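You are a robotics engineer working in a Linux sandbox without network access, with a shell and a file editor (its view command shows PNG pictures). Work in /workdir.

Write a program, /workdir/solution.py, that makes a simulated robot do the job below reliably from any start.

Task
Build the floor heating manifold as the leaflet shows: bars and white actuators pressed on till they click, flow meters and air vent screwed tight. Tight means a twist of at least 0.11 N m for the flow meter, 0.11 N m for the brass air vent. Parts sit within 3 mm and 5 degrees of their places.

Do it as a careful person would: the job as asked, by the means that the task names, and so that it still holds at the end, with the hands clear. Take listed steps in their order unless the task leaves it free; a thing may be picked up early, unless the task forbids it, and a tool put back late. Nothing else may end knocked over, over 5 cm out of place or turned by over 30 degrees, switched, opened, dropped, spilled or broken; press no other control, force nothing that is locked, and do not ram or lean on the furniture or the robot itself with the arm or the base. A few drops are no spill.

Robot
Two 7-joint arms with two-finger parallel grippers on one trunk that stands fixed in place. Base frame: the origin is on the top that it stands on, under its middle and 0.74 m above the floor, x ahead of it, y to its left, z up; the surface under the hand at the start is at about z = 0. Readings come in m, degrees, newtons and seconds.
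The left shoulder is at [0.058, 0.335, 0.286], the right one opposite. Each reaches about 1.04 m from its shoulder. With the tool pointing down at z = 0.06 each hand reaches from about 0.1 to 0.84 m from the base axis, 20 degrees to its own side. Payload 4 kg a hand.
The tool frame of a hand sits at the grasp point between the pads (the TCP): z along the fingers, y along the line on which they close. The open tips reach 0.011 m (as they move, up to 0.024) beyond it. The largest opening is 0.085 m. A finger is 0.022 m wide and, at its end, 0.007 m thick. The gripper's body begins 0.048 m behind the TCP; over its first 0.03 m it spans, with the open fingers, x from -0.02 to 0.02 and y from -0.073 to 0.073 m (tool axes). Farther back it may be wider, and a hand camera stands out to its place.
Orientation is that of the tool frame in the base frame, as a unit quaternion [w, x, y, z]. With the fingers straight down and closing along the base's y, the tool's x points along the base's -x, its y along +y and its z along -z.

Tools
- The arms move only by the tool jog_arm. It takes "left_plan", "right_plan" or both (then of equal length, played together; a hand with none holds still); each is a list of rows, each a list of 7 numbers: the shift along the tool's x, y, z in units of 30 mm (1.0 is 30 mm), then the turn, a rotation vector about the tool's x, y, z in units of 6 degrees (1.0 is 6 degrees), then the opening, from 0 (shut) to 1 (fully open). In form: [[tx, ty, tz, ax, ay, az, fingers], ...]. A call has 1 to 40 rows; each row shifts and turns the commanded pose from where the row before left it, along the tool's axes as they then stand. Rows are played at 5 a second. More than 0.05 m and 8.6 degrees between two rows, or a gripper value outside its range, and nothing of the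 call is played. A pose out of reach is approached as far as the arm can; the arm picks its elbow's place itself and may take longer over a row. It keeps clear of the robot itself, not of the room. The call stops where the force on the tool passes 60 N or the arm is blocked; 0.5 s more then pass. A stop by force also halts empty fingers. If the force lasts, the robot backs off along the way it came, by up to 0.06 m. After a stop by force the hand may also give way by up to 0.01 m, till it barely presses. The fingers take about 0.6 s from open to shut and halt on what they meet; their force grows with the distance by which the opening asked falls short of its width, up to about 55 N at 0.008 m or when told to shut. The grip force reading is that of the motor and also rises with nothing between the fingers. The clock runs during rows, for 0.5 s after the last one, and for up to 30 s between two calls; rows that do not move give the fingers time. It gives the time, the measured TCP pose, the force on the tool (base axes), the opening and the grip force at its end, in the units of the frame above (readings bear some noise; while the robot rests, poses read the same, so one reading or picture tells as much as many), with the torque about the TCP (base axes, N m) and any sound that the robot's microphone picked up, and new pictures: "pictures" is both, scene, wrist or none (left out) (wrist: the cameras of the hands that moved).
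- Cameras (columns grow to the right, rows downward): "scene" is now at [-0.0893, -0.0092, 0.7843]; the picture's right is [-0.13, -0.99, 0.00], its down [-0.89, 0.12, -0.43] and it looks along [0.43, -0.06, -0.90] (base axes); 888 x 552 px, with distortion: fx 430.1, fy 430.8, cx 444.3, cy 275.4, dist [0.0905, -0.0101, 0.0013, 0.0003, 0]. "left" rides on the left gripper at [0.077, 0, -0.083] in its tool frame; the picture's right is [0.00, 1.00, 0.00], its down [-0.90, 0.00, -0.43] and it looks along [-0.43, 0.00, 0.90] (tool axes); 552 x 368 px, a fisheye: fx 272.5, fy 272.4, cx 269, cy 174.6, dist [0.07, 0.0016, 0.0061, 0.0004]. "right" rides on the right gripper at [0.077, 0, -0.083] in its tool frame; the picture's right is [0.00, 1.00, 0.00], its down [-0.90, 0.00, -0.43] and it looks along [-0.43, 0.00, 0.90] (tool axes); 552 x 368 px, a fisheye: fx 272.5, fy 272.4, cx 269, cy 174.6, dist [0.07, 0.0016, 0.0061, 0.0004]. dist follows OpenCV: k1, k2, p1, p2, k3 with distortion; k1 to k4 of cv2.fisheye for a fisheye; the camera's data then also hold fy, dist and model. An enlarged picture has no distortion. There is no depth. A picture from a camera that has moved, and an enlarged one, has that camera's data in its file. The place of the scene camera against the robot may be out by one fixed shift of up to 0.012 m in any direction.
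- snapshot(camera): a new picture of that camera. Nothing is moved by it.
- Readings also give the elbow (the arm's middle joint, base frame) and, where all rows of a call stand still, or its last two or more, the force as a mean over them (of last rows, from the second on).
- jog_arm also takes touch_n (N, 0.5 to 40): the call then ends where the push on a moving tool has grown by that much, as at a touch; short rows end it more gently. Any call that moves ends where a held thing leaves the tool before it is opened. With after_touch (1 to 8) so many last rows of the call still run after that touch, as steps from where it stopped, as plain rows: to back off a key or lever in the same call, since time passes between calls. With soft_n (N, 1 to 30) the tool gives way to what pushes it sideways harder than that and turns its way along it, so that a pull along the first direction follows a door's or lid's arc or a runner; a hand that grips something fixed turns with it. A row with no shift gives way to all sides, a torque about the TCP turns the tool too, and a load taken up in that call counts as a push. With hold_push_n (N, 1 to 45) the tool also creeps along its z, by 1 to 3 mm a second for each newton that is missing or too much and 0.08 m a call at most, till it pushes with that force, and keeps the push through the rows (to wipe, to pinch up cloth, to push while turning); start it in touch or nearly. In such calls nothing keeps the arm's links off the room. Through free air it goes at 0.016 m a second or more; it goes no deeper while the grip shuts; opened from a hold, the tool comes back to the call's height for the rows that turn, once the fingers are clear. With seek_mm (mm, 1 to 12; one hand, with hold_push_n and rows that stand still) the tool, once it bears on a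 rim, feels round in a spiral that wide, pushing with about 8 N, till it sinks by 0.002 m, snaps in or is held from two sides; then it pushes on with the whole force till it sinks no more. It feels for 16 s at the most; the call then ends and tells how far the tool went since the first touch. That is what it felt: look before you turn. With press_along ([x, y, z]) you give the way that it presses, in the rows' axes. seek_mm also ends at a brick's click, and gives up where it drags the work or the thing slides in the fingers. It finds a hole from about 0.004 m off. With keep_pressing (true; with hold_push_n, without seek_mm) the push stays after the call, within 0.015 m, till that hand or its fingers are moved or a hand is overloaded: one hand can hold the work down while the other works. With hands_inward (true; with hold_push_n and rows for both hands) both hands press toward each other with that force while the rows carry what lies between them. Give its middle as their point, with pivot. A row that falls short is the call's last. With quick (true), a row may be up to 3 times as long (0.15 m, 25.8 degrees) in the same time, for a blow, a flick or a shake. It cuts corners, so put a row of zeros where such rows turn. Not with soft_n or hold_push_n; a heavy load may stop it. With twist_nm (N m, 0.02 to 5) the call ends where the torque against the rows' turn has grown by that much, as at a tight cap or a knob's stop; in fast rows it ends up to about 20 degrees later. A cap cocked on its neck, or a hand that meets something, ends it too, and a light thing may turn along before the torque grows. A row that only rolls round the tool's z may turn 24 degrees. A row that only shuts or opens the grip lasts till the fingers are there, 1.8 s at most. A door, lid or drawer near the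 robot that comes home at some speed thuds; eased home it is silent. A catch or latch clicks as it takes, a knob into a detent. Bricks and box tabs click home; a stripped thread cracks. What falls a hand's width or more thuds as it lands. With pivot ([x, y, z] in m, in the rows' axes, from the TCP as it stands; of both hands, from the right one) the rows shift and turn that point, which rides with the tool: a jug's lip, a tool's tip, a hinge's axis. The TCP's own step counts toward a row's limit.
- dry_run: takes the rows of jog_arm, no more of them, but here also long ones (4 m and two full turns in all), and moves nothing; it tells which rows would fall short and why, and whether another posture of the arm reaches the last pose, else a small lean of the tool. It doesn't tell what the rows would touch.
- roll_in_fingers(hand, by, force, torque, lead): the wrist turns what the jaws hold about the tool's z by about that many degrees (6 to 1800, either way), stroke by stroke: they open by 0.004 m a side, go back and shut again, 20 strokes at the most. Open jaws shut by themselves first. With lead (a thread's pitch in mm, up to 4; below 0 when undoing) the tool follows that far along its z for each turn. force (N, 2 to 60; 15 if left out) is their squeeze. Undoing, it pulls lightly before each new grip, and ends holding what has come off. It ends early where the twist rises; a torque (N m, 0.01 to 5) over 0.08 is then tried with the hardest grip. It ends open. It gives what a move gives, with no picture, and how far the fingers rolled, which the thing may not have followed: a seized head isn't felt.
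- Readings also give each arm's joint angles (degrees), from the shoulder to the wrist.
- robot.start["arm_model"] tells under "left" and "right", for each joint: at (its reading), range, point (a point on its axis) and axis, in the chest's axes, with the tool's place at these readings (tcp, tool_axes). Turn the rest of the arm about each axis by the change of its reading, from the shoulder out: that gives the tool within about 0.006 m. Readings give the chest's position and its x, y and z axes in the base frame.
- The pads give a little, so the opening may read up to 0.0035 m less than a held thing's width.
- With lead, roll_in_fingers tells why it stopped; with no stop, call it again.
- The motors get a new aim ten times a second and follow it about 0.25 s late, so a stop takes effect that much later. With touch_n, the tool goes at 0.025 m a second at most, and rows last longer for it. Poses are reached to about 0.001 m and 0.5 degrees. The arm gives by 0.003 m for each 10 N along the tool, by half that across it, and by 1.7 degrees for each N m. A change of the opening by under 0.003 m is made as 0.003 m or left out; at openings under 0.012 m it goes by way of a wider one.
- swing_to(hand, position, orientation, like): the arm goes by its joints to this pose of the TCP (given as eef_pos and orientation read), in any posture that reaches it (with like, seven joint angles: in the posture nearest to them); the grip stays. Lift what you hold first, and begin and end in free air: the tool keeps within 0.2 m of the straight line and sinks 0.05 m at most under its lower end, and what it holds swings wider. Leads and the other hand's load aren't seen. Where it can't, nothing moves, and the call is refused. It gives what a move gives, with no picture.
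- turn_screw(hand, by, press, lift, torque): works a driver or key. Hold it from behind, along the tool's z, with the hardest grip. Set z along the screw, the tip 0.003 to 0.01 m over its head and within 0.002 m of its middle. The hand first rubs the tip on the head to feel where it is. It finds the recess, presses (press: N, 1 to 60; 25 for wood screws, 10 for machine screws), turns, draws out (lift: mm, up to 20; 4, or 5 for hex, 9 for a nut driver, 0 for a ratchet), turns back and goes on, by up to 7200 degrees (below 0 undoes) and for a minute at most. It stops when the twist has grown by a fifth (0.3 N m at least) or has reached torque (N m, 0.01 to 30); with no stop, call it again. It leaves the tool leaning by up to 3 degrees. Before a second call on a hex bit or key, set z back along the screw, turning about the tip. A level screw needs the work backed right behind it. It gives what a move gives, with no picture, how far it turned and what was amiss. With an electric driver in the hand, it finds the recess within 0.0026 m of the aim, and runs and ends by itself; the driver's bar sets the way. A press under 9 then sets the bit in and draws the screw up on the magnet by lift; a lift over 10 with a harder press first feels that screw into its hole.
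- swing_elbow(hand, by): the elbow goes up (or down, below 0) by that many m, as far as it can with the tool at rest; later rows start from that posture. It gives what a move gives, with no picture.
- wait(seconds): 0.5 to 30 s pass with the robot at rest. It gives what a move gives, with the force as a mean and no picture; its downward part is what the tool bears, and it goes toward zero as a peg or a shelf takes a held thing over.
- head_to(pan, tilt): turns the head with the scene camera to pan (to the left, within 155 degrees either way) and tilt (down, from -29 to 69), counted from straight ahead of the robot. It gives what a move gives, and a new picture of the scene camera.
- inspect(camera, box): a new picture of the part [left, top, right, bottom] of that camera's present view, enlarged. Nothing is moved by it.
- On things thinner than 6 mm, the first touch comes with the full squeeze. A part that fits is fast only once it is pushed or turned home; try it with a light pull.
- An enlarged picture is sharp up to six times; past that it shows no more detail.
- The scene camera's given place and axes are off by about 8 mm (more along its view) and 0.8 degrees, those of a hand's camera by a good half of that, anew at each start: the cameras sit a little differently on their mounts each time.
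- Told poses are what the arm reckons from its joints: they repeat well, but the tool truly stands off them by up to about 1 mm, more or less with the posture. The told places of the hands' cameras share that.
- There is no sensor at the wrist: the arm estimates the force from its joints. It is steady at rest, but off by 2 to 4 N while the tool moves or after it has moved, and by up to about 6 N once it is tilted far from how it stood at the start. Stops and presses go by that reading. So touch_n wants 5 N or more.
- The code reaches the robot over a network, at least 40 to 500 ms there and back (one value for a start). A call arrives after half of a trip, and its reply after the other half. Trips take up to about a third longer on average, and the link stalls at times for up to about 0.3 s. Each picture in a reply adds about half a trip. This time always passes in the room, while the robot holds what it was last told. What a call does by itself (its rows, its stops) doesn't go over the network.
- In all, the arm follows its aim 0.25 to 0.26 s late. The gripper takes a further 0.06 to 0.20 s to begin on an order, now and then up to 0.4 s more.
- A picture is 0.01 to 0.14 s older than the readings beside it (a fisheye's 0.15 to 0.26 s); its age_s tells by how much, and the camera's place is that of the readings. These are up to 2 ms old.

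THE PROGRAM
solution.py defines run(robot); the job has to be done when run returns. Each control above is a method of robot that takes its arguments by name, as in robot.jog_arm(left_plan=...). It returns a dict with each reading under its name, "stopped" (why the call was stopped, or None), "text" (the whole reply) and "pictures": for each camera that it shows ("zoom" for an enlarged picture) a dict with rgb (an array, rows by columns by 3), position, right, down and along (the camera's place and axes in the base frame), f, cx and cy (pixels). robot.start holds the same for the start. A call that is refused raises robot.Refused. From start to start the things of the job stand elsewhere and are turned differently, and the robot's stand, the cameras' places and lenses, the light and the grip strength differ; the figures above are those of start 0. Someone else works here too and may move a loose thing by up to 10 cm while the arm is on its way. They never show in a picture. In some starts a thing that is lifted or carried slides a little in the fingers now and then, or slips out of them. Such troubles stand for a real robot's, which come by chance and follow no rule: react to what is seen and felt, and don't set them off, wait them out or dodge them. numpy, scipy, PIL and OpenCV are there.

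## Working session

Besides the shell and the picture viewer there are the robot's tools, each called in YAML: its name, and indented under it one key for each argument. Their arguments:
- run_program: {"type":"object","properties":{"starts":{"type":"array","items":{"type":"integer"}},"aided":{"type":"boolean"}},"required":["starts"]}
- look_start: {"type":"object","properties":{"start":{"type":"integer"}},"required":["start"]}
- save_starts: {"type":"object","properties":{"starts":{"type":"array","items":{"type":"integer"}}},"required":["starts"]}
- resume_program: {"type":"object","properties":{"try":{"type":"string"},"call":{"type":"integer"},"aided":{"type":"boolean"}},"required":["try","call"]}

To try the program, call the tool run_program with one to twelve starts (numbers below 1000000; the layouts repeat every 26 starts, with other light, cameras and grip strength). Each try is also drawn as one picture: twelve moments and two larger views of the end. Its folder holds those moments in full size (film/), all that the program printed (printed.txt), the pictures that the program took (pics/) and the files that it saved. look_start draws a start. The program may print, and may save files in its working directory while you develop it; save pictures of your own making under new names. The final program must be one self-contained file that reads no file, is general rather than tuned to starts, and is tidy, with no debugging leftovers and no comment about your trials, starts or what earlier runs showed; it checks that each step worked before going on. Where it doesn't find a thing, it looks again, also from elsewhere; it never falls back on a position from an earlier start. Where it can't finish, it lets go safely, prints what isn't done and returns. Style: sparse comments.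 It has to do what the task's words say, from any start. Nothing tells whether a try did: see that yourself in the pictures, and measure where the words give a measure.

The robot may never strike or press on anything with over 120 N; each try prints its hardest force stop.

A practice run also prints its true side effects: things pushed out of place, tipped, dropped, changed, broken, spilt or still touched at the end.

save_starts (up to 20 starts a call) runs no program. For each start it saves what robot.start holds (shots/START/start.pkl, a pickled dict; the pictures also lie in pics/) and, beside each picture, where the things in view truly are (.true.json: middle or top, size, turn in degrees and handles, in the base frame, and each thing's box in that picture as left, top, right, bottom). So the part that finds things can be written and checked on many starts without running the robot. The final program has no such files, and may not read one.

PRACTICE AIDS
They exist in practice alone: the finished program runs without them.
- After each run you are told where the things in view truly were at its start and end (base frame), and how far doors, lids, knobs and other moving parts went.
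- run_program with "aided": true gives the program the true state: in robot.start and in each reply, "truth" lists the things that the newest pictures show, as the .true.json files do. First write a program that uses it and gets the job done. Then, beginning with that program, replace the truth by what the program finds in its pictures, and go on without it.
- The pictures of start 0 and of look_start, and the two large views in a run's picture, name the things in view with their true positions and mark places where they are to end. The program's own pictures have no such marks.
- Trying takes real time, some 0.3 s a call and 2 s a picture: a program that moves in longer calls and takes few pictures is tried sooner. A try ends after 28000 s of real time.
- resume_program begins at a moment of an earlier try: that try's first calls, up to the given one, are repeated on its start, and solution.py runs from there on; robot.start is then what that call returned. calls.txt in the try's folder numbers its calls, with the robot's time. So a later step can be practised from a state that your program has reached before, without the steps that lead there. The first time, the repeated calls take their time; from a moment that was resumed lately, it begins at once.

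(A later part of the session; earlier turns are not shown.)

```bash
cd /workdir; cat dev/p7_job.py
```

```text
# ---------------------------------------------------------------- the work place

class Thing:
    """A loose part as last seen; close tells that a hand's camera saw it from near by."""

    def __init__(self, kind, T, score, close):
        self.kind, self.T, self.score, self.close = kind, T, score, close

    @property
    def middle(self):
        return apply(self.T, self.kind.middle)

    @property
    def body(self):
        return self.kind.solids, self.T

    def overlaps(self, bodies):
        core = self.kind.middle + 0.6 * (self.kind.skin - self.kind.middle)
        return clearance(apply(self.T, core)[None], 0, bodies)[0] < 0


class Bench:
    """What is known of the work place, and the ways to look at it and to move about in it."""

    def __init__(self, robot):
        self.link = Link(robot)
        self.hands = [Hand(self.link, side) for side in ('left', 'right')]
        self.scene_correction = np.eye(4)
        self.edge = self.leaflet = self.board = self.lost = None
        self.fitted, self.loose = [], []
        self.random, self.whim = np.random.default_rng(1), 0

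    def other(self, hand):
        return self.hands[hand is self.hands[0]]

    @property
    def middle(self):
        """The y of the table's middle."""
        return self.edge - 0.625 if self.edge else self.board[1, 3]

    def mast(self):
        return mast_solids(self.link.state['head pan, tilt'][0]), np.eye(4)

    def manifold(self):
        return [] if self.board is None else [(BOARD.solids, self.board), *((kind.solids, self.board @ seat) for kind, seat in self.fitted)]

    def obstacles(self, without=None):
        wall = max((self.edge or 0) / MM + 60, 435)
        room = [Box(NONE, (680, 1000), (-1500, 1500), (0, 1500)), Box(NONE, (-1000, 1000), (wall, wall + 400), (0, 1500)),
                Box(NONE, (-220, 0), (-90, 90), (520, 900))]
        if self.leaflet is None:
            room.append(Box(NONE, (400, 700), (-700, 450), (0, 280)))
        leaflet = [] if self.leaflet is None else [(LEAFLET_HULL, self.leaflet)]
        return [(room, np.eye(4)), self.mast(), *leaflet, *self.manifold(), *(thing.body for thing in self.loose if thing is not without)]

    def mover(self, hand, width=None, without=None, beside=None):
        """A planner for this hand, with the other one where it is, or as given."""
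        other = self.other(hand)
        beside = [*other.bodies(), *other.load()] if beside is None else beside
        load = apply(hand.held, hand.kind.skin) if hand.kind else np.zeros((0, 3))
        return Mover(hand.arm, [*self.obstacles(without), *beside], hand.width if width is None else width, load)

    def ranked(self, hand, ways):
        """The ways in, as cost, goal index and posture, the best first; a whim varies the choice after a failure."""
        index, Q, cost = ways
        cost = cost + np.abs(Q - hand.q).max(1, initial=0) / 300 + self.whim * self.random.random(index.max(initial=0) + 1)[index]
        return [(cost[k], index[k], Q[k]) for k in np.argsort(cost)]

    def travel(self, hand, ways):
        """Takes the arm to the first of the ranked postures that it finds a route to, and gives its goal's index."""
        mover = self.mover(hand)
        for _, index, q in ways[:3] + ways[3::max(1, len(ways) // 5)]:
            route = mover.route(hand.q, q)
            if route:
                for waypoint in route:
                    hand.swing(waypoint)
                return index
        raise Trouble(f'no way was found for the {hand.side} hand')

    def park(self, hand):
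        if hand.home is None:
            y = hand.sign * max(0.3 if hand.sign > 0 else 0.38, hand.sign * ((self.edge or 0.5) - 0.625) + 0.42)
            goals = [pose([0.3, y, 0.42], turn(EZ, heading) @ frame(-EZ, -EY)) for heading in (0, -45, 45, -90, 90, 180)]
            self.travel(hand, self.ranked(hand, self.mover(hand).ways_in(goals, range(len(goals)))))
            hand.home = hand.q
        elif np.abs(hand.q - hand.home).max() > 20 or gap(hand.T, hand.arm.fk(hand.home))[0] > 0.02:
            self.travel(hand, [(0, 0, hand.home)])

    def view(self, hand=None, target=None, radius=0):
        """A new view from a hand's camera, or else from the scene camera."""
        picture = hand.picture(target, radius) if hand else self.link.call('snapshot', camera='scene')['pictures']['scene']
        robot = [self.mast()]
        for each in self.hands:
            arm, gripper = each.bodies()
            robot += [arm, (gripper[0][:2] + gripper[0][6:], gripper[1]) if each is hand else gripper]
        return View(picture, hand.correction if hand else self.scene_correction, robot)

    def go_and_see(self, target, distance, hands=None, lean=0, heading=None):
        """Aims a hand's camera at the target from that far, and gives that hand."""
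        for hand in hands or sorted(self.hands, key=lambda hand: np.linalg.norm(hand.arm.shoulder - target)):
            other = self.other(hand)
            poses, leans, headings = map(np.array, zip(*viewpoints(target, hand.mount[:3, 3], distance)))
            costs = np.abs(leans - lean) / 25 + (0 if heading is None else np.abs((headings - heading + 180) % 360 - 180) / 15)
            screens = [self.mast(), *self.manifold()[1:], *([(LEAFLET.solids, self.leaflet)] if self.leaflet is not None else [])]
            eyes = carried(poses, hand.mount[None, :3, 3])[:, 0]
            costs += 4 * (cast(screens, target + 0.02 * EZ, unit(eyes - target))[0] < distance)
            ways = self.ranked(hand, self.mover(hand, beside=other.bodies(other.home)).ways_in(poses, costs, most=30))
            if ways:
                self.park(other)
                self.travel(hand, ways)
                return hand
        raise Trouble('there is no way to look there')

    def on_table(self, point):
        return -0.12 < point[0] < 0.72 and (self.edge is None or self.edge - 1.27 < point[1] < self.edge + 0.02)

    def spot(self, view, kind, hidden):
        """Everything in the view that may be of this kind, the likeliest first."""
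        found = []
        for colour, at in kind.spots:
            for uv in blobs(view, colour, apply(kind.rests[0], at)[2], kind.area, hidden)[:8]:
                point = view.at_height(uv, 0.03)
                if self.on_table(point):
                    on_board = kind in PARTS and (np.abs(apply(inverse(self.board), point)[:2]) < [0.095, 0.15]).all()
                    score, T = recognise(view, kind, colour, at, uv, 0.012 * on_board)
                    if T is not None:
                        found.append(Thing(kind, T, score, view.pixel(point) < 0.8 * MM))
        return sorted(found, key=lambda thing: -thing.score)

    def observe(self, view):
        """Brings the list of loose parts up to date with the view."""
        fixed = [*self.manifold(), (LEAFLET.solids, self.leaflet), *(body for hand in self.hands for body in hand.load())]
        hidden = view.cover([*view.robot, *fixed[1:], (BOARD.solids[3:], self.board)], 2 * MM)
        unseen = [thing for thing in self.loose if rate(view, thing.kind, thing.T, fixed)[1] < 0.7]
        hidden |= view.cover([thing.body for thing in unseen if thing.close], 3 * MM)
        seen = []
        for group in ((RED_BAR, BLUE_BAR), (METER,), (ACTUATOR, VENT)):
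            wanted = [kind for kind in group if self.missing(kind)]
            for thing in sorted((thing for kind in wanted for thing in self.spot(view, kind, hidden)), key=lambda thing: -thing.score):
                if thing.score > LEAST[thing.kind] and not thing.overlaps([*fixed, *(other.body for other in seen)]):
                    thing.close &= rate(view, thing.kind, thing.T)[1] > 0.7
                    seen.append(thing)
            hidden |= view.cover([thing.body for thing in seen], 3 * MM)
        self.loose = seen + [thing for thing in unseen if not thing.overlaps([other.body for other in seen])]

    def missing(self, kind):
        return sum(each is kind for each, _ in STEPS) - sum(each is kind for each, _ in self.fitted)

    def survey_room(self, view):
        self.edge = left_edge(view) or self.edge
        hidden = view.cover(view.robot, 0)
        for kind, name in ((BOARD, 'board'), (LEAFLET, 'leaflet')):
            found = self.spot(view, kind, hidden)
            if found and found[0].score > LEAST[kind]:
                setattr(self, name, found[0].T)

    def calibrate(self, hand, doubt):
        """Works out how the hand's camera truly sits, and the board's place (known to doubt mm), from four sides."""
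        views = []
        for heading, distance in ((0, 0.33), (90, 0.21), (180, 0.21), (-90, 0.33)):
            middle = apply(self.board, BOARD.middle)
            self.go_and_see(middle, distance, [hand], 20, heading)
            views.append(self.view(hand, middle, 0.56 * distance))
            if len(views) == 1 and doubt > 3:
                self.board = search(views[0], BOARD, [self.board], grid(30, 2), 2 * MM)[0][1]
            self.board = fit(views, BOARD, self.board, [doubt, doubt, 0, 0, 0, doubt / 5], [12, 9, 6, 4, 2.5, 1.5, 1], lens=[4, 4, 4, 0.5, 0.5, 0.5])
            hand.correction = inverse(views[0].told) @ views[0].T
        if min(rate(view, BOARD, self.board)[0] for view in views) < LEAST[BOARD]:
            raise Trouble(f'the views of the {hand.side} camera do not agree on the board')

    def set_up(self):
        self.edge = left_edge(self.view())
        for hand in self.hands:
            hand.line(shifted(hand.T, max(0, 0.41 - hand.T[2, 3]) * EZ))
        for hand in self.hands:
            self.park(hand)
        self.link.call('head_to', pan=0, tilt=62)
        scene = self.view()
        self.survey_room(scene)
        if self.board is None or self.leaflet is None:
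            raise Trouble('the board or the leaflet is not to be seen')
        for hand, doubt in zip(self.hands, (10, 1)):
            self.calibrate(hand, doubt)
        self.park(self.hands[1])
        scene = self.view()
        fit([scene], BOARD, self.board, np.zeros(6), [20, 14, 10, 6, 4, 3], lens=[8, 8, 8, 0.6, 0.6, 0.6])
        self.scene_correction = inverse(scene.told) @ scene.T
        self.survey_leaflet(scene)
        self.observe(scene)

    def survey_leaflet(self, view):
        found = self.spot(view, LEAFLET, view.cover(view.robot, 0))
        if found and found[0].score > LEAST[LEAFLET]:
            self.leaflet = found[0].T

    def look_over(self):
        for hand in self.hands:
            self.park(hand)
        self.observe(self.view())

    def near(self, kind, point, distance):
        return [thing for thing in self.loose if thing.kind is kind and np.linalg.norm(thing.middle - point) < distance]

    def find(self, kind):
        """A loose part of that kind, freshly seen from near by. It looks from ever more places till there is one."""
        if self.lost is not None:
            known, place, self.lost = [thing.middle for thing in self.loose], self.lost * [1, 1, 0], None
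            self.observe(self.view(self.go_and_see(place, 0.33)))
            for thing in self.loose:
                thing.score += all(np.linalg.norm(thing.middle - point) > 0.02 for point in known)
        places = [(0.25, -0.5), (0.25, 0.5), (0.1, -0.25), (0.1, 0.25), (0.3, 0), (0.5, -0.45), (0.5, 0.4), (0, -0.5), (0, 0.5)]
        for place in [None, *places, None, None]:
            for _ in range(5):
                things = [thing for thing in self.loose if thing.kind is kind]
                if not things:
                    break
                thing = max(things, key=lambda thing: thing.score + thing.close + self.whim * self.random.random())
                self.loose.remove(thing)
                hand = self.go_and_see(thing.middle, 0.2 + kind.size)
                for radius in (0.06, 0.14):
                    self.observe(self.view(hand, thing.middle, kind.size + radius))
                    near = [each for each in self.near(kind, thing.middle, radius + 0.04) if each.close]
                    if near:
                        return min(near, key=lambda each: np.linalg.norm(each.middle - thing.middle))
            if place is None:
                self.look_over()
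            else:
                self.observe(self.view(self.go_and_see(np.array([place[0], self.middle + place[1], 0]), 0.4)))
        raise Trouble(f'no {kind.name} is to be found')


# ---------------------------------------------------------------- the job

def seat(row, along, height):
    return pose([row * 0.047, -along * MM, height * MM], turn(EZ, -90))


STEPS = [(RED_BAR, seat(1, 0, 51)), (BLUE_BAR, seat(-1, 0, 51)), *((METER, seat(1, x, 66.5)) for x in (-50, 0, 50)),
         (VENT, seat(1, 100, 66.5)), *((ACTUATOR, seat(-1, x, 66)) for x in (-50, 0, 50))]
LEAST = {BOARD: 0.33, LEAFLET: 0.3, RED_BAR: 0.45, BLUE_BAR: 0.45, METER: 0.42, VENT: 0.45, ACTUATOR: 0.25}
SCREWED = (METER, VENT)
REST = {RED_BAR: 1.5, BLUE_BAR: 1.5, METER: 7.5, VENT: 7.5, ACTUATOR: 2}


def from_above(goals):
    """The vias of a way in that comes along the fingers and ends straight down."""
    return np.array([[0.035 * EZ - 0.075 * G[:3, 2], 0.03 * EZ] for G in goals])


class Job(Bench):
    """at_seat and fast tell that the part of the present step has been over its seat, and that it clicked or came tight."""

    at_seat = fast = False

    def holder(self):
        return next((hand for hand in self.hands if hand.kind), None)

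    def check_held(self, hand, more=()):
        """Measures where the part sits in the fingers, with the hand's own camera and any further views."""
        kind, tool = hand.kind, hand.T
        T = tool @ hand.held
        view = self.view(hand, apply(T, kind.middle), kind.size + 0.045)
        pivot = tool @ pose(EZ * (tips(hand.width) - 0.012))
        poses = [pivot @ turned(EY, tilt) @ inverse(pivot) @ T for tilt in range(-24, 25, 4)]
        starts = [T] + [start for _, start in search(view, kind, poses, grid(12, 1.5, tool[:3, 0], tool[:3, 2]), 1.5 * MM, view.robot, best=1)]
        best = []
        for start in starts:
            found = fit([view, *more], kind, start, [3, 0.7, 3, 0.5, 4, 0.5], [4, 3, 2, 1.2, 0.8], axes=tool[:3, :3])
            best.append((rate(view, kind, found)[0] - 3 * apart(kind, found, T), found))
        score, T = max(best, key=lambda item: item[0])
        if score < 0.2:
            raise Trouble(f'the {kind.name} cannot be made out in the fingers')
        hand.held = inverse(tool) @ T
        return view

    def approach(self, hand, thing, grasp, vias):
        """Goes in by the vias, following the part with the camera."""
        for via in vias:
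            hand.line(shifted(thing.T @ grasp, via))
            hand.trail.append(hand.T)
            view = self.view(hand, thing.middle, thing.kind.size + 0.03)
            T = fit([view], thing.kind, thing.T, [3, 3, 0, 0, 0, 3], [5, 3, 2, 1.2], self.manifold())
            if rate(view, thing.kind, T, self.manifold())[0] < 0.7 * LEAST[thing.kind] or apart(thing.kind, T, thing.T) > 8 * MM:
                thing.close = False
                raise Trouble(f'the {thing.kind.name} is not where it was')
            thing.T = T

    def plan_grip(self, thing, choices, roll):
        """For each hand and opening that allow some of the choices: the cost, the hand, these choices and their ways in."""
        plans = []
        for hand, opening in itertools.product(self.hands, {choice[2] for choice in choices}):
            other, some = self.other(hand), [choice for choice in choices if choice[2] == opening]
            goals, costs = [choice[0] for choice in some], [choice[3] for choice in some]
            mover = self.mover(hand, opening, thing, other.bodies(other.home))
            ways = self.ranked(hand, mover.ways_in(goals, costs, from_above(goals), roll))
            if ways:
                plans.append((ways[0][0] + np.linalg.norm(hand.arm.shoulder - thing.middle), hand, some, ways))
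        return plans

    def grip(self, thing, roll=0):
        """Shuts the better hand on the part where it lies, and gives that hand."""
        kind, bodies = thing.kind, self.obstacles(thing)
        plans = self.plan_grip(thing, handy_grasps(kind, thing.T, bodies), roll)
        if all(plan[0] > 6 for plan in plans):
            plans += self.plan_grip(thing, spare_grasps(kind, thing.T, bodies), roll)
        if not plans:
            raise Trouble(f'there is no way to grip the {kind.name}')
        _, hand, some, ways = min(plans, key=lambda plan: plan[0])
        self.park(self.other(hand))
        hand.fingers(some[0][2])
        G, width, _, _ = some[self.travel(hand, ways)]
        grasp = inverse(thing.T) @ G
        self.approach(hand, thing, grasp, from_above([G])[0])
        G = thing.T @ grasp
        if hand.touch(G, 10) and gap(hand.T, G)[0] > 3 * MM:
            raise Trouble(f'the fingers met something over the {kind.name}')
        hand.take(kind, inverse(grasp), width)
        self.loose = [other for other in self.loose if other is not thing]
        return hand

    def free_places(self, height, room):
        """Places over the table with their costs; the dearest are those over the board."""
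        points = np.array([(x, y, height) for x in (0.22, 0.28, 0.34) for y in self.middle + np.arange(-0.45, 0.46, 0.05)])
        outside = np.abs(apply(inverse(self.board), points)[:, 1]) - 0.15
        return points, 2.5 * ramp(outside, room, 0) + (points[:, 1] / 0.3) ** 2

    def hand_over(self, giver):
        """Passes the part to the other hand, which takes it from its top; gives that hand, or None if it cannot be done."""
        taker, kind = self.other(giver), giver.kind
        opening = kind.top_width + 16 * MM
        places = [(point, cost + (z - 0.14) / 0.05) for z in (0.14, 0.2, 0.26) for point, cost in zip(*self.free_places(z, 0.06))]
        options = []
        for B, cost in takings(kind, giver.held)[:2]:
            poses, costs = map(np.array, zip(*meetings(B, taker.sign, places)))
            first = np.argsort(costs)[:400]
            poses, costs = poses[first], costs[first] + cost
            index, Q, cost = self.mover(giver, beside=taker.bodies(taker.home)).ways_in(poses, costs, -0.07 * poses[:, None, :3, 2], most=100)
            costs = np.full(len(poses), np.inf)
            np.minimum.at(costs, index, cost)
            met = np.flatnonzero(np.isfinite(costs))
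            goals = poses[met] @ B
            ways = self.mover(taker, opening, beside=[]).ways_in(goals, costs[met], -0.09 * goals[:, None, :3, 2])
            for total, k, _ in self.ranked(taker, ways)[:1]:
                q = Q[index == met[k]][cost[index == met[k]].argmin()]
                options.append((total, giver.arm.track(np.array([q]), poses[met[k]], 12)[0][0]))
        if not options:
            return None
        self.park(taker)
        self.travel(giver, [(total, 0, q) for total, q in sorted(options, key=lambda option: option[0])])
        self.check_held(giver)
        choices = takings(kind, giver.held)
        goals = np.array([giver.T @ B for B, _ in choices]).reshape(-1, 4, 4)
        taker.fingers(opening)
        ways = self.mover(taker, beside=giver.bodies()).ways_in(goals, [cost for _, cost in choices], -0.09 * goals[:, None, :3, 2])
        grasp = inverse(giver.held) @ choices[self.travel(taker, self.ranked(taker, ways))][0]
        taker.trail.append(taker.T)
        taker.line(giver.T @ giver.held @ grasp @ pose(-0.045 * EZ))
        before = giver.held
        self.check_held(giver, [self.view(taker, apply(giver.T @ giver.held, kind.middle), kind.size + 0.02)])
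        if apart(kind, before, giver.held) > (5 * MM if kind.spins else 10 * MM):
            raise Trouble(f'the {kind.name} has slid in the fingers')
        G = giver.T @ giver.held @ grasp
        taker.line(G @ pose(-0.03 * EZ))
        if taker.touch(G, 10) and gap(taker.T, G)[0] > 3 * MM:
            raise Trouble(f'the hands met over the {kind.name}')
        giver.check_load()
        held = inverse(grasp)
        taker.take(kind, pose(held[:3, 3], frame(held[:3, 2], EY)) if kind.spins else held, kind.top_width)
        taker.trail.clear()
        giver.trail.append(giver.T @ pose(-0.07 * EZ))
        giver.let_go(14 * MM)
        giver.back_out()
        self.park(giver)
        return taker

    def put_down(self, hand):
        """Lays the part on the table, well away from other things."""
        kind, goals, costs = hand.kind, [], []
        rests = [turned(EZ, yaw) @ rest @ turned(EZ, spin) for yaw in range(0, 360, 45) for rest in kind.rests
                 for spin in (range(0, 360, 20) if kind.spins else [0])]
        tools = [G for G in rests @ inverse(hand.held) if G[2, 2] < -0.6]
        points, _ = self.free_places(0, 0.1)
        points = points[np.argsort(np.linalg.norm(points - hand.T[:3, 3], axis=1))]
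        rooms = clearance(points[:, None] + 0.01 * EZ, kind.size, [*self.obstacles(), *(body for each in self.hands for body in each.bodies(each.home))], 0.06)
        for (point, room), G in itertools.product(zip(points[rooms > 0.015], rooms[rooms > 0.015]), tools):
            goals.append(shifted(G, point - apply(G @ hand.held, kind.middle) * [1, 1, 0]))
            costs.append(6 * G[2, 2] + 3 * np.linalg.norm(point - hand.T[:3, 3]) - 50 * room)
        if not goals:
            raise Trouble(f'there is no place to put the {kind.name} down')
        goals, costs = np.array(goals)[np.argsort(costs)[:300]], np.sort(costs)[:300]
        self.park(self.other(hand))
        ways = self.mover(hand, hand.width + 12 * MM).ways_in(shifted(goals, 2 * MM * EZ), costs, from_above(goals))
        G = goals[self.travel(hand, self.ranked(hand, ways))]
        hand.trail.append(hand.T)
        hand.line(shifted(G, 0.03 * EZ))
        hand.trail.append(hand.T)
        hand.touch(shifted(G, -4 * MM * EZ), 7)
        self.loose.append(Thing(kind, G @ hand.held, 2, False))
        hand.let_go(12 * MM)
        hand.back_out()

    def fetch(self, kind):
        """A hand that holds a part of that kind from its top, ready to be fitted."""
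        for _ in range(3):
            hand = self.holder() or self.grip(self.find(kind))
            hand.back_out()
            self.check_held(hand)
            taker = hand if hand.held[2, 2] < -0.9 else self.hand_over(hand)
            if taker:
                return taker
            self.put_down(hand)
        raise Trouble(f'the {kind.name} cannot be taken in a way that suits its fitting')

    def refit_board(self, view, others=()):
        """The board's pose as this view has it, by all that is built on it."""
        whole = Kind('manifold', [solid for solids, T in self.manifold() for solid in moved(solids, inverse(self.board) @ T)], [], [], 0, 4)
        return fit([view], whole, self.board, [1.5, 1.5, 1, 0.1, 0.1, 0.3], [3, 2, 1.2, 0.8], [*others, *(thing.body for thing in self.loose)])

    def set_on(self, hand, seat):
        """Lowers the part onto its seat till it touches, and gives the seat's pose as the hand's camera has it."""
        kind = hand.kind
        seats = [seat @ turned(EZ, a) for a in (range(0, 360, 30) if kind.spins else [0])]
        goals = [self.board @ each @ inverse(hand.held) for each in seats]
        other, lift = self.other(hand), 0.03 if kind.spins else 0.04
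        mover = self.mover(hand, hand.width + 10 * MM, beside=other.bodies(other.home))
        ways = self.ranked(hand, mover.ways_in(goals, np.zeros(len(goals)), [0.1 * EZ, lift * EZ], 180 * (kind in SCREWED)))
        self.park(other)
        self.at_seat, self.fast = True, False
        seat = seats[self.travel(hand, ways)]
        hand.trail.append(hand.T)
        self.check_held(hand)
        target = self.board @ seat
        for _ in range(4):
            hand.line(shifted(target, lift * EZ) @ inverse(hand.held))
            view = self.check_held(hand)
            target = self.refit_board(view, hand.load()) @ seat
            if apart(kind, hand.T @ hand.held, shifted(target, lift * EZ)) < (2 if kind.spins else 5) * MM:
                break
        hand.line(shifted(target, (REST[kind] + 8) * MM * EZ) @ inverse(hand.held), 0.01)
        hand.touch(shifted(target, (REST[kind] - 7) * MM * EZ) @ inverse(hand.held), 8)
        if self.height(hand, target) > REST[kind] + 3:
            hand.hold(15, seek_mm=4)
        if self.height(hand, target) > REST[kind] + 4:
            raise Trouble(f'the {kind.name} stands {self.height(hand, target):.0f} mm over its seat')
        return target

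    @staticmethod
    def height(hand, target):
        return ((hand.T @ hand.held)[2, 3] - target[2, 3]) / MM

    def press(self, hand):
        """Presses the held part home till it clicks."""
        heard = str(hand.hold(45).get('heard'))
        for _ in range(14):
            if 'snap' in heard or hand.reading('wrist_force')[2] > 54:
                break
            heard = str(hand.play([shifted(hand.T, -2 * MM * EZ)]).get('heard'))
        if 'snap' not in heard:
            raise Trouble(f'the {hand.kind.name} did not click')
        self.fast = True

    def start_thread(self, hand, target):
        """Gives the held part its first turn about its own axis, then sets the open hand true over it."""
        start = hand.T
        axis = pose((start @ hand.held)[:3, 3])
        hand.play([axis @ turned(EZ, -a) @ inverse(axis) @ start for a in range(7, 141, 7)], hold_push_n=8)
        true = pose([*target[:2, 3], hand.T[2, 3]], frame(-EZ, start[:3, 1]))
        hand.let_go(9 * MM)
        hand.line(true)

    def tighten(self, hand, kind):
        hand.kind = None
        for _ in range(4):
            reply = self.link.call('roll_in_fingers', hand=hand.side, by=720, torque=0.2, lead=2, force=25)
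            hand.opening = hand.width
            if 'torque asked for' in str(reply['stopped']):
                self.fast = True
                return
        raise Trouble(f'the {kind.name} does not come tight')

    def unscrew(self, hand):
        kind, hand.kind = hand.kind, None
        self.link.call('roll_in_fingers', hand=hand.side, by=-1440, lead=-2, force=40)
        hand.take(kind, hand.held, kind.top_width)
        raise Trouble(f'the {kind.name} had to be taken off again')

    def on_seat(self, hand, kind, seat):
        """The pose at which the hand's camera sees a part on that seat, or None."""
        view = self.view(hand, apply(self.board @ seat, kind.middle), 0.11)
        seen = self.refit_board(view) @ inverse(self.board)
        others = [(solids, seen @ T) for solids, T in self.manifold()]
        fits = [fit([view], kind, shifted(seen @ self.board @ seat, lift * MM * EZ), [1.5, 1.5, 4, 2, 2, 1], [5, 3, 2, 1.2, 0.8], others)
                for lift in (0, REST[kind])]
        score, T = max(((rate(view, kind, T, others)[0], T) for T in fits), key=lambda item: item[0])
        return inverse(seen) @ T if score > 0.6 * LEAST[kind] else None

    def is_home(self, kind, seat, T):
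        """Whether the part clicked or came tight, and is not seen off its place."""
        place = apply(self.board @ seat, kind.middle)
        return self.fast and (T is None or np.linalg.norm(apply(T, kind.middle) - place) < 3 * MM and angle(T[:3, 2], EZ) < 5)

    def build(self, kind, seat):
        T = None
        if self.at_seat and not self.holder():
            T = self.on_seat(self.go_and_see(apply(self.board @ seat, kind.middle), 0.25, lean=38), kind, seat)
        if not self.is_home(kind, seat, T):
            if T is None:
                hand = self.fetch(kind)
                target = self.set_on(hand, seat)
            else:
                hand = self.grip(Thing(kind, T, 1, True), 180 * (kind in SCREWED))
            if kind not in SCREWED:
                self.press(hand)
                hand.let_go(10 * MM)
            elif self.fast:
                self.unscrew(hand)
            else:
                if T is None:
                    self.start_thread(hand, target)
                self.tighten(hand, kind)
            hand.trail = [shifted(hand.T, 0.09 * EZ)]
            hand.back_out()
            if not self.is_home(kind, seat, self.on_seat(hand, kind, seat)):
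                raise Trouble(f'the {kind.name} does not sit right')
        self.fitted.append((kind, seat))
        self.at_seat = self.fast = False

    def recover(self):
        """Brings both hands into free air."""
        for hand in sorted(self.hands, key=lambda hand: bool(hand.kind)):
            if not hand.kind and hand.opening == 0:
                hand.let_go(14 * MM)
            hand.back_out()

    def persist(self, name, step, tries):
        """Tries a step till it works, and tells whether it did."""
        for attempt in range(tries):
            self.whim = 0.7 * attempt
            try:
                self.recover()
                step()
                return True
            except Trouble as trouble:
                print(f'{name}: {trouble}')
                self.lost = getattr(trouble, 'place', self.lost)
        return False

    def finish(self):
        for hand in self.hands:
            if hand.kind:
                self.put_down(hand)
            self.park(hand)


def run(robot):
    job = Job(robot)
    if job.persist('looking round', job.set_up, 3):
        for kind, seat in STEPS:
            if not job.persist(kind.name, functools.partial(job.build, kind, seat), 8):
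                break
    job.persist('clearing the hands', job.finish, 4)
    left = [kind.name for kind, _ in STEPS[len(job.fitted):]]
    print('Not fitted: ' + ', '.join(left) if left else 'The manifold is built.')
```

```bash
cd /workdir; cat dev/p5_plan.py dev/p6_robot.py
```

```text
# ---------------------------------------------------------------- planning

TABLE = [Box(NONE, (-1500, 1500), (-1500, 1500), (-100, 0))], np.eye(4)
CLUTTER = TABLE[0], pose(0.045 * EZ)
LEAFLET_HULL = [Box(NONE, (-6, 30), (-216, 216), (0, 303), LEAN), Box(NONE, (60, 200), (-216, 216), (0, 110)),
                Box(NONE, (115, 175), (-216, 216), (0, 240))]
LINK, SHARE, GIRTH = np.array([(1, u, 60 + 10 * (u > 0.9)) for u in np.linspace(0.15, 1, 9)]
                              + [(2, u, 52 + 6 * (u > 0.9)) for u in np.linspace(0.15, 1, 8)]
                              + [(3, u, 44) for u in (0.35, 0.7, 1)]).T
LINK = LINK.astype(int)
TRANSIT, TIGHT = 15 * MM, 1.5 * MM


def carried(poses, points):
    return points @ poses[:, :3, :3].transpose(0, 2, 1) + poses[:, None, :3, 3]


def clearance(points, radii, bodies, cap=0.03):
    """For each set of spheres, its least distance from the bodies, up to cap."""
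    flat, radii = points.reshape(-1, 3), np.broadcast_to(radii, points.shape[:2]).ravel()
    least, slack = np.full(len(flat), cap), cap + radii.max(initial=0)
    for solids, T in bodies:
        centres, sizes = apply(T, [s.T[:3, 3] for s in solids]), np.array([[s.size] for s in solids]) + slack
        near = np.arange(len(flat))
        for k, (lo, hi) in enumerate(zip((centres - sizes).min(0), (centres + sizes).max(0))):
            near = near[(flat[near, k] > lo) & (flat[near, k] < hi)]
        X = flat[near]
        for solid, centre, size in zip(solids, centres, sizes) if len(near) else ():
            close = ((X - centre) ** 2 @ np.ones(3)) < size ** 2
            if close.any():
                k = near[close]
                least[k] = np.minimum(least[k], solid.distance(apply(inverse(T @ solid.T), X[close])) - radii[k])
    return least.reshape(points.shape[:2]).min(1, initial=cap)


def from_segment(points, a, b):
    d = (b - a)[:, None]
    u = np.clip(((points - a[:, None]) * d).sum(2) / (d * d).sum(2), 0, 1)
    return np.linalg.norm(points - a[:, None] - u[..., None] * d, axis=2)


@functools.lru_cache(None)
def hand_points(width_mm):
    solids = hand_solids(width_mm)
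    bulk, fingers = skin(solids[:6], 19 * MM), skin(solids[6:], 11.5 * MM)
    return np.vstack([bulk, fingers]), np.repeat([4 * MM, 0], [len(bulk), len(fingers)])


def hand_body(T, width):
    return hand_solids(round(width / MM)), T


def arm_body(arm, q):
    J = arm.joints(np.array([q]))[0][0]
    return [limb(a, b, r) for a, b, r in zip(J, J[1:], (52, 62, 54, 45))], np.eye(4)


def hand_gap(poses, width, bodies):
    points, radii = hand_points(round(width / MM))
    return clearance(carried(np.array(poses).reshape(-1, 4, 4), points), radii, bodies)


def shifted(poses, by):
    poses = np.array(poses)
    poses[..., :3, 3] += by
    return poses


class Mover:
    """Finds postures and routes for one arm among obstacles; load holds points of the carried thing in the tool's frame."""

    def __init__(self, arm, bodies, width, load=np.zeros((0, 3))):
        self.arm, self.bodies, self.width, self.load = arm, list(bodies), width, load

    def tool_gap(self, poses):
        """The gap round the hand and its load on a journey, which keeps above whatever may lie on the table."""
        bodies = [*self.bodies, CLUTTER]
        gaps = hand_gap(poses, self.width, bodies)
        return np.minimum(gaps, clearance(carried(poses, self.load), 0, bodies)) if len(self.load) else gaps

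    def arm_gap(self, Q):
        J, T = self.arm.joints(Q)
        spheres = J[:, LINK] + SHARE[:, None] * (J[:, LINK + 1] - J[:, LINK])
        tool = carried(T, np.vstack([hand_points(round(self.width / MM))[0][::7], self.load[::5]]))
        own = [from_segment(tool, J[:, 0], J[:, 1]) - 0.055, from_segment(tool, J[:, 1], J[:, 2]) - 0.065,
               from_segment(spheres[:, LINK > 1], J[:, 0], J[:, 1]) - 0.115]
        return np.minimum(clearance(spheres, GIRTH * MM, [*self.bodies, CLUTTER]), np.hstack(own).min(1))

    def gap(self, Q):
        return np.minimum(self.arm_gap(Q), self.tool_gap(self.arm.chain(Q)[2]))

    def follow(self, Q, poses):
        """Where the arm ends when the tool is led through these poses, and whether it gets there freely."""
        Q, fine = Q.copy(), np.ones(len(Q), bool)
        for goals in poses:
            if fine.any():
                Q[fine], reached = self.arm.track(Q[fine], goals[fine])
                fine[fine] = reached & (self.arm.room(Q[fine]) > 2.5) & (self.arm_gap(Q[fine]) > 8 * MM)
        return Q, fine

    def ways_in(self, goals, costs, vias=None, roll=0, most=60):
        """Postures from which the tool can go to a goal by way of goal + each of its vias, and roll there:
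        the goal's index, the posture at the first via and its cost."""
        goals, costs = np.array(goals).reshape(-1, 4, 4), np.array(costs, float)
        stations = np.zeros((1, len(goals), 3))
        if vias is not None:
            corners = np.concatenate([np.broadcast_to(vias, (len(goals), *np.shape(vias)[-2:])).transpose(1, 0, 2), stations])
            stations = np.array([a + u * (b - a) for a, b in zip(corners, corners[1:]) for u in (0, 0.4, 0.75)] + [corners[-1]])
        path = np.array([shifted(goals, station) for station in stations])
        fine = self.tool_gap(path[0]) > TRANSIT
        for poses in path[:0:-1]:
            fine[fine] = hand_gap(poses[fine], self.width, [*self.bodies, TABLE]) > TIGHT
        found = [np.zeros(0, int)], [np.zeros((0, 7))], [np.zeros(0)]
        order = np.flatnonzero(fine)[np.argsort(costs[fine])]
        for batch in np.split(order, range(most, len(order), most)) if len(order) else ():
            index, Q, cost = self.arm.postures(goals[batch])
            index = batch[index]
            start, fine = self.follow(Q, path[::-2, index])
            fine &= self.follow(Q, [goals[index] @ turned(EZ, a) for a in range(30, roll + 1, 30)])[1]
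            if fine.any():
                fine[fine] = self.arm_gap(start[fine]) > TRANSIT
            for pile, part in zip(found, (index, start, costs[index] + cost + (np.abs(start - Q).max(1, initial=0) / 50) ** 2)):
                pile.append(part[fine])
            if len(set(np.concatenate(found[0]))) > most / 4:
                break
        return tuple(np.concatenate(pile) for pile in found)

    def clear(self, a, b, least):
        J = self.arm.joints(np.linspace(a, b, 7))[1]
        path = carried(J, np.array([[0.1, 0, -0.1], [0, 0, 0.02], [0, 0, -0.3], *self.load[::40]]))
        n = int(np.linalg.norm(np.diff(path, axis=0), axis=2).sum(0).max() / 0.015) + int(np.abs(b - a).max() / 10) + 2
        Q = np.linspace(a, b, n)
        return self.gap(Q[::4]).min() > least and self.gap(Q).min() > least

    def route(self, a, b):
        """Joint-space waypoints from a to b, or None; a start that is already close to something may keep that distance."""
        least = min(0.8 * TRANSIT, self.gap(np.array([a, b])).min() - 1.5 * MM)
        if self.clear(a, b, least):
            return [b]
        random = np.random.default_rng(0)
        ends = {0: [a], 1: [b]}
        for lift in (0.05, 0.12, 0.22):
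            for k, q in enumerate((a, b)):
                raised, reached = self.arm.track(np.array([ends[k][-1]]), shifted(self.arm.fk(q), lift * EZ))
                if reached[0] and self.arm.room(raised)[0] > 2.5 and self.clear(ends[k][-1], raised[0], least):
                    ends[k].append(raised[0])
            if self.clear(ends[0][-1], ends[1][-1], least):
                return ends[0][1:] + ends[1][::-1]
        first, last = ends[0][-1], ends[1][-1]
        for spread in np.linspace(5, 45, 12):
            middles = first + (last - first) * random.uniform(0.25, 0.75, (12, 7)) + random.normal(0, spread, (12, 7))
            for q in middles[(self.arm.room(middles) > 5) & (self.gap(middles) > TRANSIT)]:
                if self.clear(first, q, least) and self.clear(q, last, least):
                    return ends[0][1:] + [q] + ends[1][::-1]
        return None


def fitting_grasps(kind, spins):
    """Tool poses in the part's frame from which it can be pressed or screwed on, with their costs."""
    if kind.spins:
        reach = tips(kind.top_width)
        return [(pose(EZ * (z * MM + reach), frame(-EZ, y)), (z - 28) / 3) for z in (28, 31, 34) for y in spins]
    return [(pose([x * MM, 0, 8 * MM], frame(-EZ, y)), abs(x + 4) / 25)
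            for x in (-4, -16, 12, -24, 20, -32, 28) for y in (EY, -EY)]


def side_grasps(kind, T, spots):
    """Tool poses in the frame of a part that lies at T, across its long axis at these spots, with their costs."""
    if kind.spins:
        axis, depths = EZ, ((13, 0), (10, 0.1), (7.5, 0.4), (5, 1.5))
        ways = [(turn(EZ, roll) @ -unit(T[2, :3] * [1, 1, 0]), (roll / 20) ** 2) for roll in range(-36, 37, 12)]
    else:
        axis, depths = EX, ((11, 0), (8, 0.5), (5, 1.5))
        ways = [(-EY * np.sign(T[2, 1]), 0)]
    grasps = []
    for (way, a), pitch, flip, (b, spot), (depth, c) in itertools.product(ways, range(-45, 46, 15), (1, -1), enumerate(spots), depths):
        z = way * np.cos(np.radians(pitch)) + axis * np.sin(np.radians(pitch))
        G = pose(axis * spot * MM + (depth * MM - tips(kind.width)) * z, frame(z, flip * np.cross(way, axis)))
        grasps.append((G, a + 0.4 * b + c + (pitch / 28) ** 2 + 0.4 * (kind.spins and G[2, 0] > 0)))
    return grasps


def end_grasps(kind, T):
    """Tool poses in the frame of a round part that lies at T, with a finger at each of its ends, and their costs."""
    grasps = []
    for roll, flip, aside, (depth, c) in itertools.product(range(-48, 49, 12), (1, -1), (0, -4, 4), ((11, 0), (7.5, 0.3), (4.5, 1))):
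        R = frame(turn(EZ, roll) @ -unit(T[2, :3] * [1, 1, 0]), flip * EZ)
        G = pose(kind.middle + R @ [aside * MM, 0, depth * MM - tips(2 * kind.middle[2])], R)
        grasps.append((G, c + (roll / 30) ** 2 + abs(aside) / 6))
    return grasps


def roomy_grasps(kind, T, grasps, width, bodies):
    """Those grasps of the part at T that leave the fingers room: tool pose, width, opening and cost."""
    poses, costs = T @ np.array([G for G, _ in grasps]), np.array([cost for _, cost in grasps])
    keep = (hand_gap(poses, width, [TABLE]) > 2.2 * MM) & (poses[:, 2, 2] < -0.55)
    if not kind.spins:
        keep &= hand_gap(poses, width + 4 * MM, [(kind.solids, T)]) > 1.2 * MM
    poses, costs, best = poses[keep], costs[keep], {}
    for play, extra in ((20, 0), (12, 0.3), (7, 1.2)):
        opening = width + play * MM
        gaps = np.minimum(hand_gap(poses, opening, bodies), hand_gap(poses, width, bodies))
        for G, gap_, cost in zip(poses, gaps, costs + extra + 5 * (1 - np.minimum(gaps / (7 * MM), 1)) ** 2):
            key = tuple(np.round(G[:3, :3], 2).ravel()), 0 if kind.spins else round((inverse(T) @ G)[0, 3], 2)
            if gap_ > TIGHT and cost < best.get(key, [np.inf])[-1]:
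                best[key] = G, width, opening, cost
    return sorted(best.values(), key=lambda choice: choice[-1])


def handy_grasps(kind, T, bodies):
    """Grasps from which the part can be fitted, at once or after a handover."""
    if T[2, 2] > 0.75:
        grasps = fitting_grasps(kind, [turn(EZ, a) @ EY for a in range(0, 360, 30)])
        return roomy_grasps(kind, T, grasps, kind.top_width, bodies)
    found = []
    for G, width, opening, cost in roomy_grasps(kind, T, side_grasps(kind, T, (12, 8) if kind.spins else (-25, 25)), kind.width, bodies)[:36]:
        found += [(G, width, opening, cost + extra) for _, extra in takings(kind, inverse(G) @ T)[:1]]
    return found


def spare_grasps(kind, T, bodies):
    """Grasps that only serve to lay the part in a better place."""
    if T[2, 2] > 0.75:
        return []
    if kind.spins:
        ways = [(end_grasps(kind, T), 2 * kind.middle[2]), (side_grasps(kind, T, (24, 12)), kind.width), (side_grasps(kind, T, [38]), kind.top_width)]
    else:
        ways = [(side_grasps(kind, T, (-25, 25, -70, 75)), kind.width)]
    return [(*choice, cost + 5) for grasps, width in ways for *choice, cost in roomy_grasps(kind, T, grasps, width, bodies)]


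def takings(kind, held):
    """Fitting grasps (in the giver's tool frame) that the other hand can take of a part held at that pose, with costs."""
    across = held[1, :3]
    found = []
    for G, cost in fitting_grasps(kind, [across, -across]):
        B = held @ G
        coming = shifted([B] * 4, -B[:3, 2] * np.array([[0], [0.012], [0.03], [0.06]]))
        leaving = shifted([B] * 4, EZ * np.array([[0], [0.012], [0.03], [0.06]]))
        giver = hand_body(np.eye(4), kind.width)
        room = min(hand_gap(coming, kind.top_width + 16 * MM, [giver]).min(), hand_gap(B, kind.top_width, [giver])[0],
                   hand_gap(leaving, kind.top_width, [hand_body(np.eye(4), kind.width + 14 * MM)]).min())
        if room > 2.5 * MM:
            found.append((B, cost + 3 * (1 - min(room / (8 * MM if kind.spins else 16 * MM), 1)) ** 2))
    return sorted(found, key=lambda item: item[1])


def meetings(B, towards, places):
    """Poses of the giver's tool for a handover to a tool at B (in its frame), with costs; towards is the taker's side."""
    own = pose(R=frame(EZ + B[:3, 2], EZ - B[:3, 2]))
    found = []
    for (place, cost), heading, lean in itertools.product(places, (0, -25, 25), (0, -15, 15)):
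        R = turn(EZ, heading) @ turn(EX, lean) @ frame(-EZ, towards * EY)
        found.append((pose(place, R) @ inverse(own), cost + (heading / 50) ** 2 + (lean / 30) ** 2))
    return found


def viewpoints(target, mount, distance):
    """Tool poses that aim the hand's camera at the target, with the tool's lean (degrees) and heading."""
    found = []
    for lean, side in [(0, 0), *itertools.product((20, 38), range(0, 360, 60))]:
        for heading in range(0, 360, 45):
            R = turn(turn(EZ, side) @ EY, lean) @ turn(EZ, heading) @ frame(-EZ, -EY) @ turn(EY, 12)
            found.append((pose(target - distance * R @ turn(EY, -12) @ EZ - R @ mount, R), lean, heading))
    return found


# ---------------------------------------------------------------- the robot

class Trouble(Exception):
    """A step did not work out; the job may try it again."""


class Dropped(Trouble):
    def __init__(self, kind, place):
        super().__init__(f'the {kind.name} slipped out of the fingers')
        self.kind, self.place = kind, place


class Link:
    """Passes calls to the robot and keeps its latest readings."""

    def __init__(self, robot):
        self.robot, self.state = robot, dict(robot.start)

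    def call(self, name, **args):
        try:
            reply = getattr(self.robot, name)(**args)
        except self.robot.Refused as refusal:
            raise Trouble(f'{name} was refused: {refusal}') from None
        self.state.update(reply)
        return reply


def between(A, B, step, degrees=7):
    """Evenly spaced poses from A (left out) to B."""
    distance, swing = gap(A, B)
    n = int(max(distance / step, swing / degrees)) + 1
    spin = rotvec(A[:3, :3].T @ B[:3, :3])
    return [pose(A[:3, 3] + u * (B[:3, 3] - A[:3, 3]), A[:3, :3] @ rotation(u * spin)) for u in np.arange(1, n + 1) / n]


class Hand:
    """One arm with its gripper and its camera. kind and held tell what it holds and where, in the tool's frame;
    trail is the way back out of a tight place."""

    def __init__(self, link, side):
        self.link, self.side, self.sign = link, side, 1 if side == 'left' else -1
        self.arm = Arm(link.state['arm_model'][side], pose(link.state['chest position']))
        self.lens = View(link.state['pictures'][side])
        self.mount, self.correction = inverse(self.T) @ self.lens.T, np.eye(4)
        self.opening, self.kind, self.held, self.grip, self.home, self.trail = 0.085, None, None, 0, None, []

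    def reading(self, name):
        return np.array(self.link.state[f'{self.side}_{name}'], float)

    @property
    def T(self):
        return pose(self.reading('eef_pos'), Rotation.from_quat(np.roll(self.reading('orientation'), -1)).as_matrix())

    @property
    def q(self):
        return self.reading('joint angles')

    @property
    def width(self):
        return float(np.clip(self.reading('grip_width'), 0, 0.085))

    def load(self):
        return [(self.kind.solids, self.T @ self.held)] if self.kind else []

    def bodies(self, q=None):
        return [arm_body(self.arm, self.q if q is None else q), hand_body(self.T if q is None else self.arm.fk(q), self.width)]

    def check_load(self):
        if self.kind and self.opening == 0 and self.width < min(self.grip - 3 * MM, self.kind.top_width - 4 * MM):
            kind, self.kind = self.kind, None
            raise Dropped(kind, apply(self.T @ self.held, kind.middle))

    def play(self, poses, **options):
        """Leads the tool through the poses, a row for each, and gives the last reply."""
        poses, reply = [self.T, *poses], {}
        steps = [inverse(A) @ B for A, B in zip(poses, poses[1:])]
        rows = [[*(S[:3, 3] / 0.03).round(6).tolist(), *(np.degrees(rotvec(S)) / 6).round(6).tolist(), self.opening / 0.085]
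                for S in steps]
        while rows and not reply.get('stopped'):
            reply, rows = self.link.call('jog_arm', **{f'{self.side}_plan': rows[:40]}, **options), rows[40:]
        self.check_load()
        return reply

    def line(self, goal, step=0.02):
        for _ in range(3):
            stopped = self.play(between(self.T, goal, step))['stopped']
            if stopped or gap(self.T, goal)[0] < 1.8 * MM:
                break
        if stopped or gap(self.T, goal)[0] > 5 * MM:
            raise Trouble(f'the {self.side} hand did not get through: {stopped or "out of reach"}')

    def touch(self, goal, force):
        """Goes slowly towards the goal, and tells whether it met something on the way."""
        return bool(self.play(between(self.T, goal, 3 * MM), touch_n=force)['stopped'])

    def hold(self, force, **options):
        """Presses straight down with that force."""
        rows = [[0] * 6 + [self.opening / 0.085]] * 10
        return self.link.call('jog_arm', **{f'{self.side}_plan': rows}, hold_push_n=force, press_along=(-self.T[2, :3]).tolist(), **options)

    def fingers(self, opening):
        self.opening = float(np.clip(opening, 0, 0.085))
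        self.play([self.T])

    def take(self, kind, held, width):
        self.fingers(0)
        if not width - 5 * MM < self.width < width + 4 * MM:
            raise Trouble(f'the fingers shut to {self.width / MM:.0f} mm on the {kind.name}')
        self.kind, self.held, self.grip = kind, held, self.width

    def let_go(self, play):
        self.kind = None
        self.fingers(self.width + play)

    def back_out(self):
        while self.trail:
            self.line(self.trail.pop())

    def swing(self, q, tries=2):
        """Goes to the posture along a straight line of joint angles."""
        for goal in np.linspace(self.q, q, int(np.abs(q - self.q).max() / 70) + 2)[1:]:
            T = self.arm.fk(goal)
            try:
                reply = self.link.call('swing_to', hand=self.side, position=T[:3, 3].tolist(), like=goal.tolist(),
                                       orientation=np.roll(Rotation.from_matrix(T[:3, :3]).as_quat(), 1).tolist())
            except Trouble:
                if not tries:
                    raise
                self.swing((self.q + goal) / 2, tries - 1)
                self.swing(goal, tries - 1)
                continue
            self.check_load()
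            if reply['stopped']:
                raise Trouble(f'the {self.side} arm was stopped: {reply["stopped"]}')

    def picture(self, target=None, radius=0):
        """The whole view of the hand's camera, or the part round the target, enlarged; placed by the tool's reading."""
        if target is None:
            picture = self.link.call('snapshot', camera=self.side)['pictures'][self.side]
        else:
            camera = self.T @ self.mount @ self.correction
            ring = frame(target - camera[:3, 3], camera[:3, 1])[:, :2].T * radius
            uv = self.lens.project(target + np.vstack([ring, -ring]), camera)
            side = int(np.clip(np.ptp(uv, axis=0).max(), 60, min(self.lens.shape)))
            corner = np.clip(uv.mean(0) - side / 2, 0, np.array(self.lens.shape[::-1]) - side).astype(int)
            picture = self.link.call('inspect', camera=self.side, box=[*corner.tolist(), *(corner + side).tolist()])['pictures']['zoom']
        return dict(picture, position=self.T[:3, 3] - frame(picture['along'], picture['down']) @ inverse(self.mount)[:3, 3])
```

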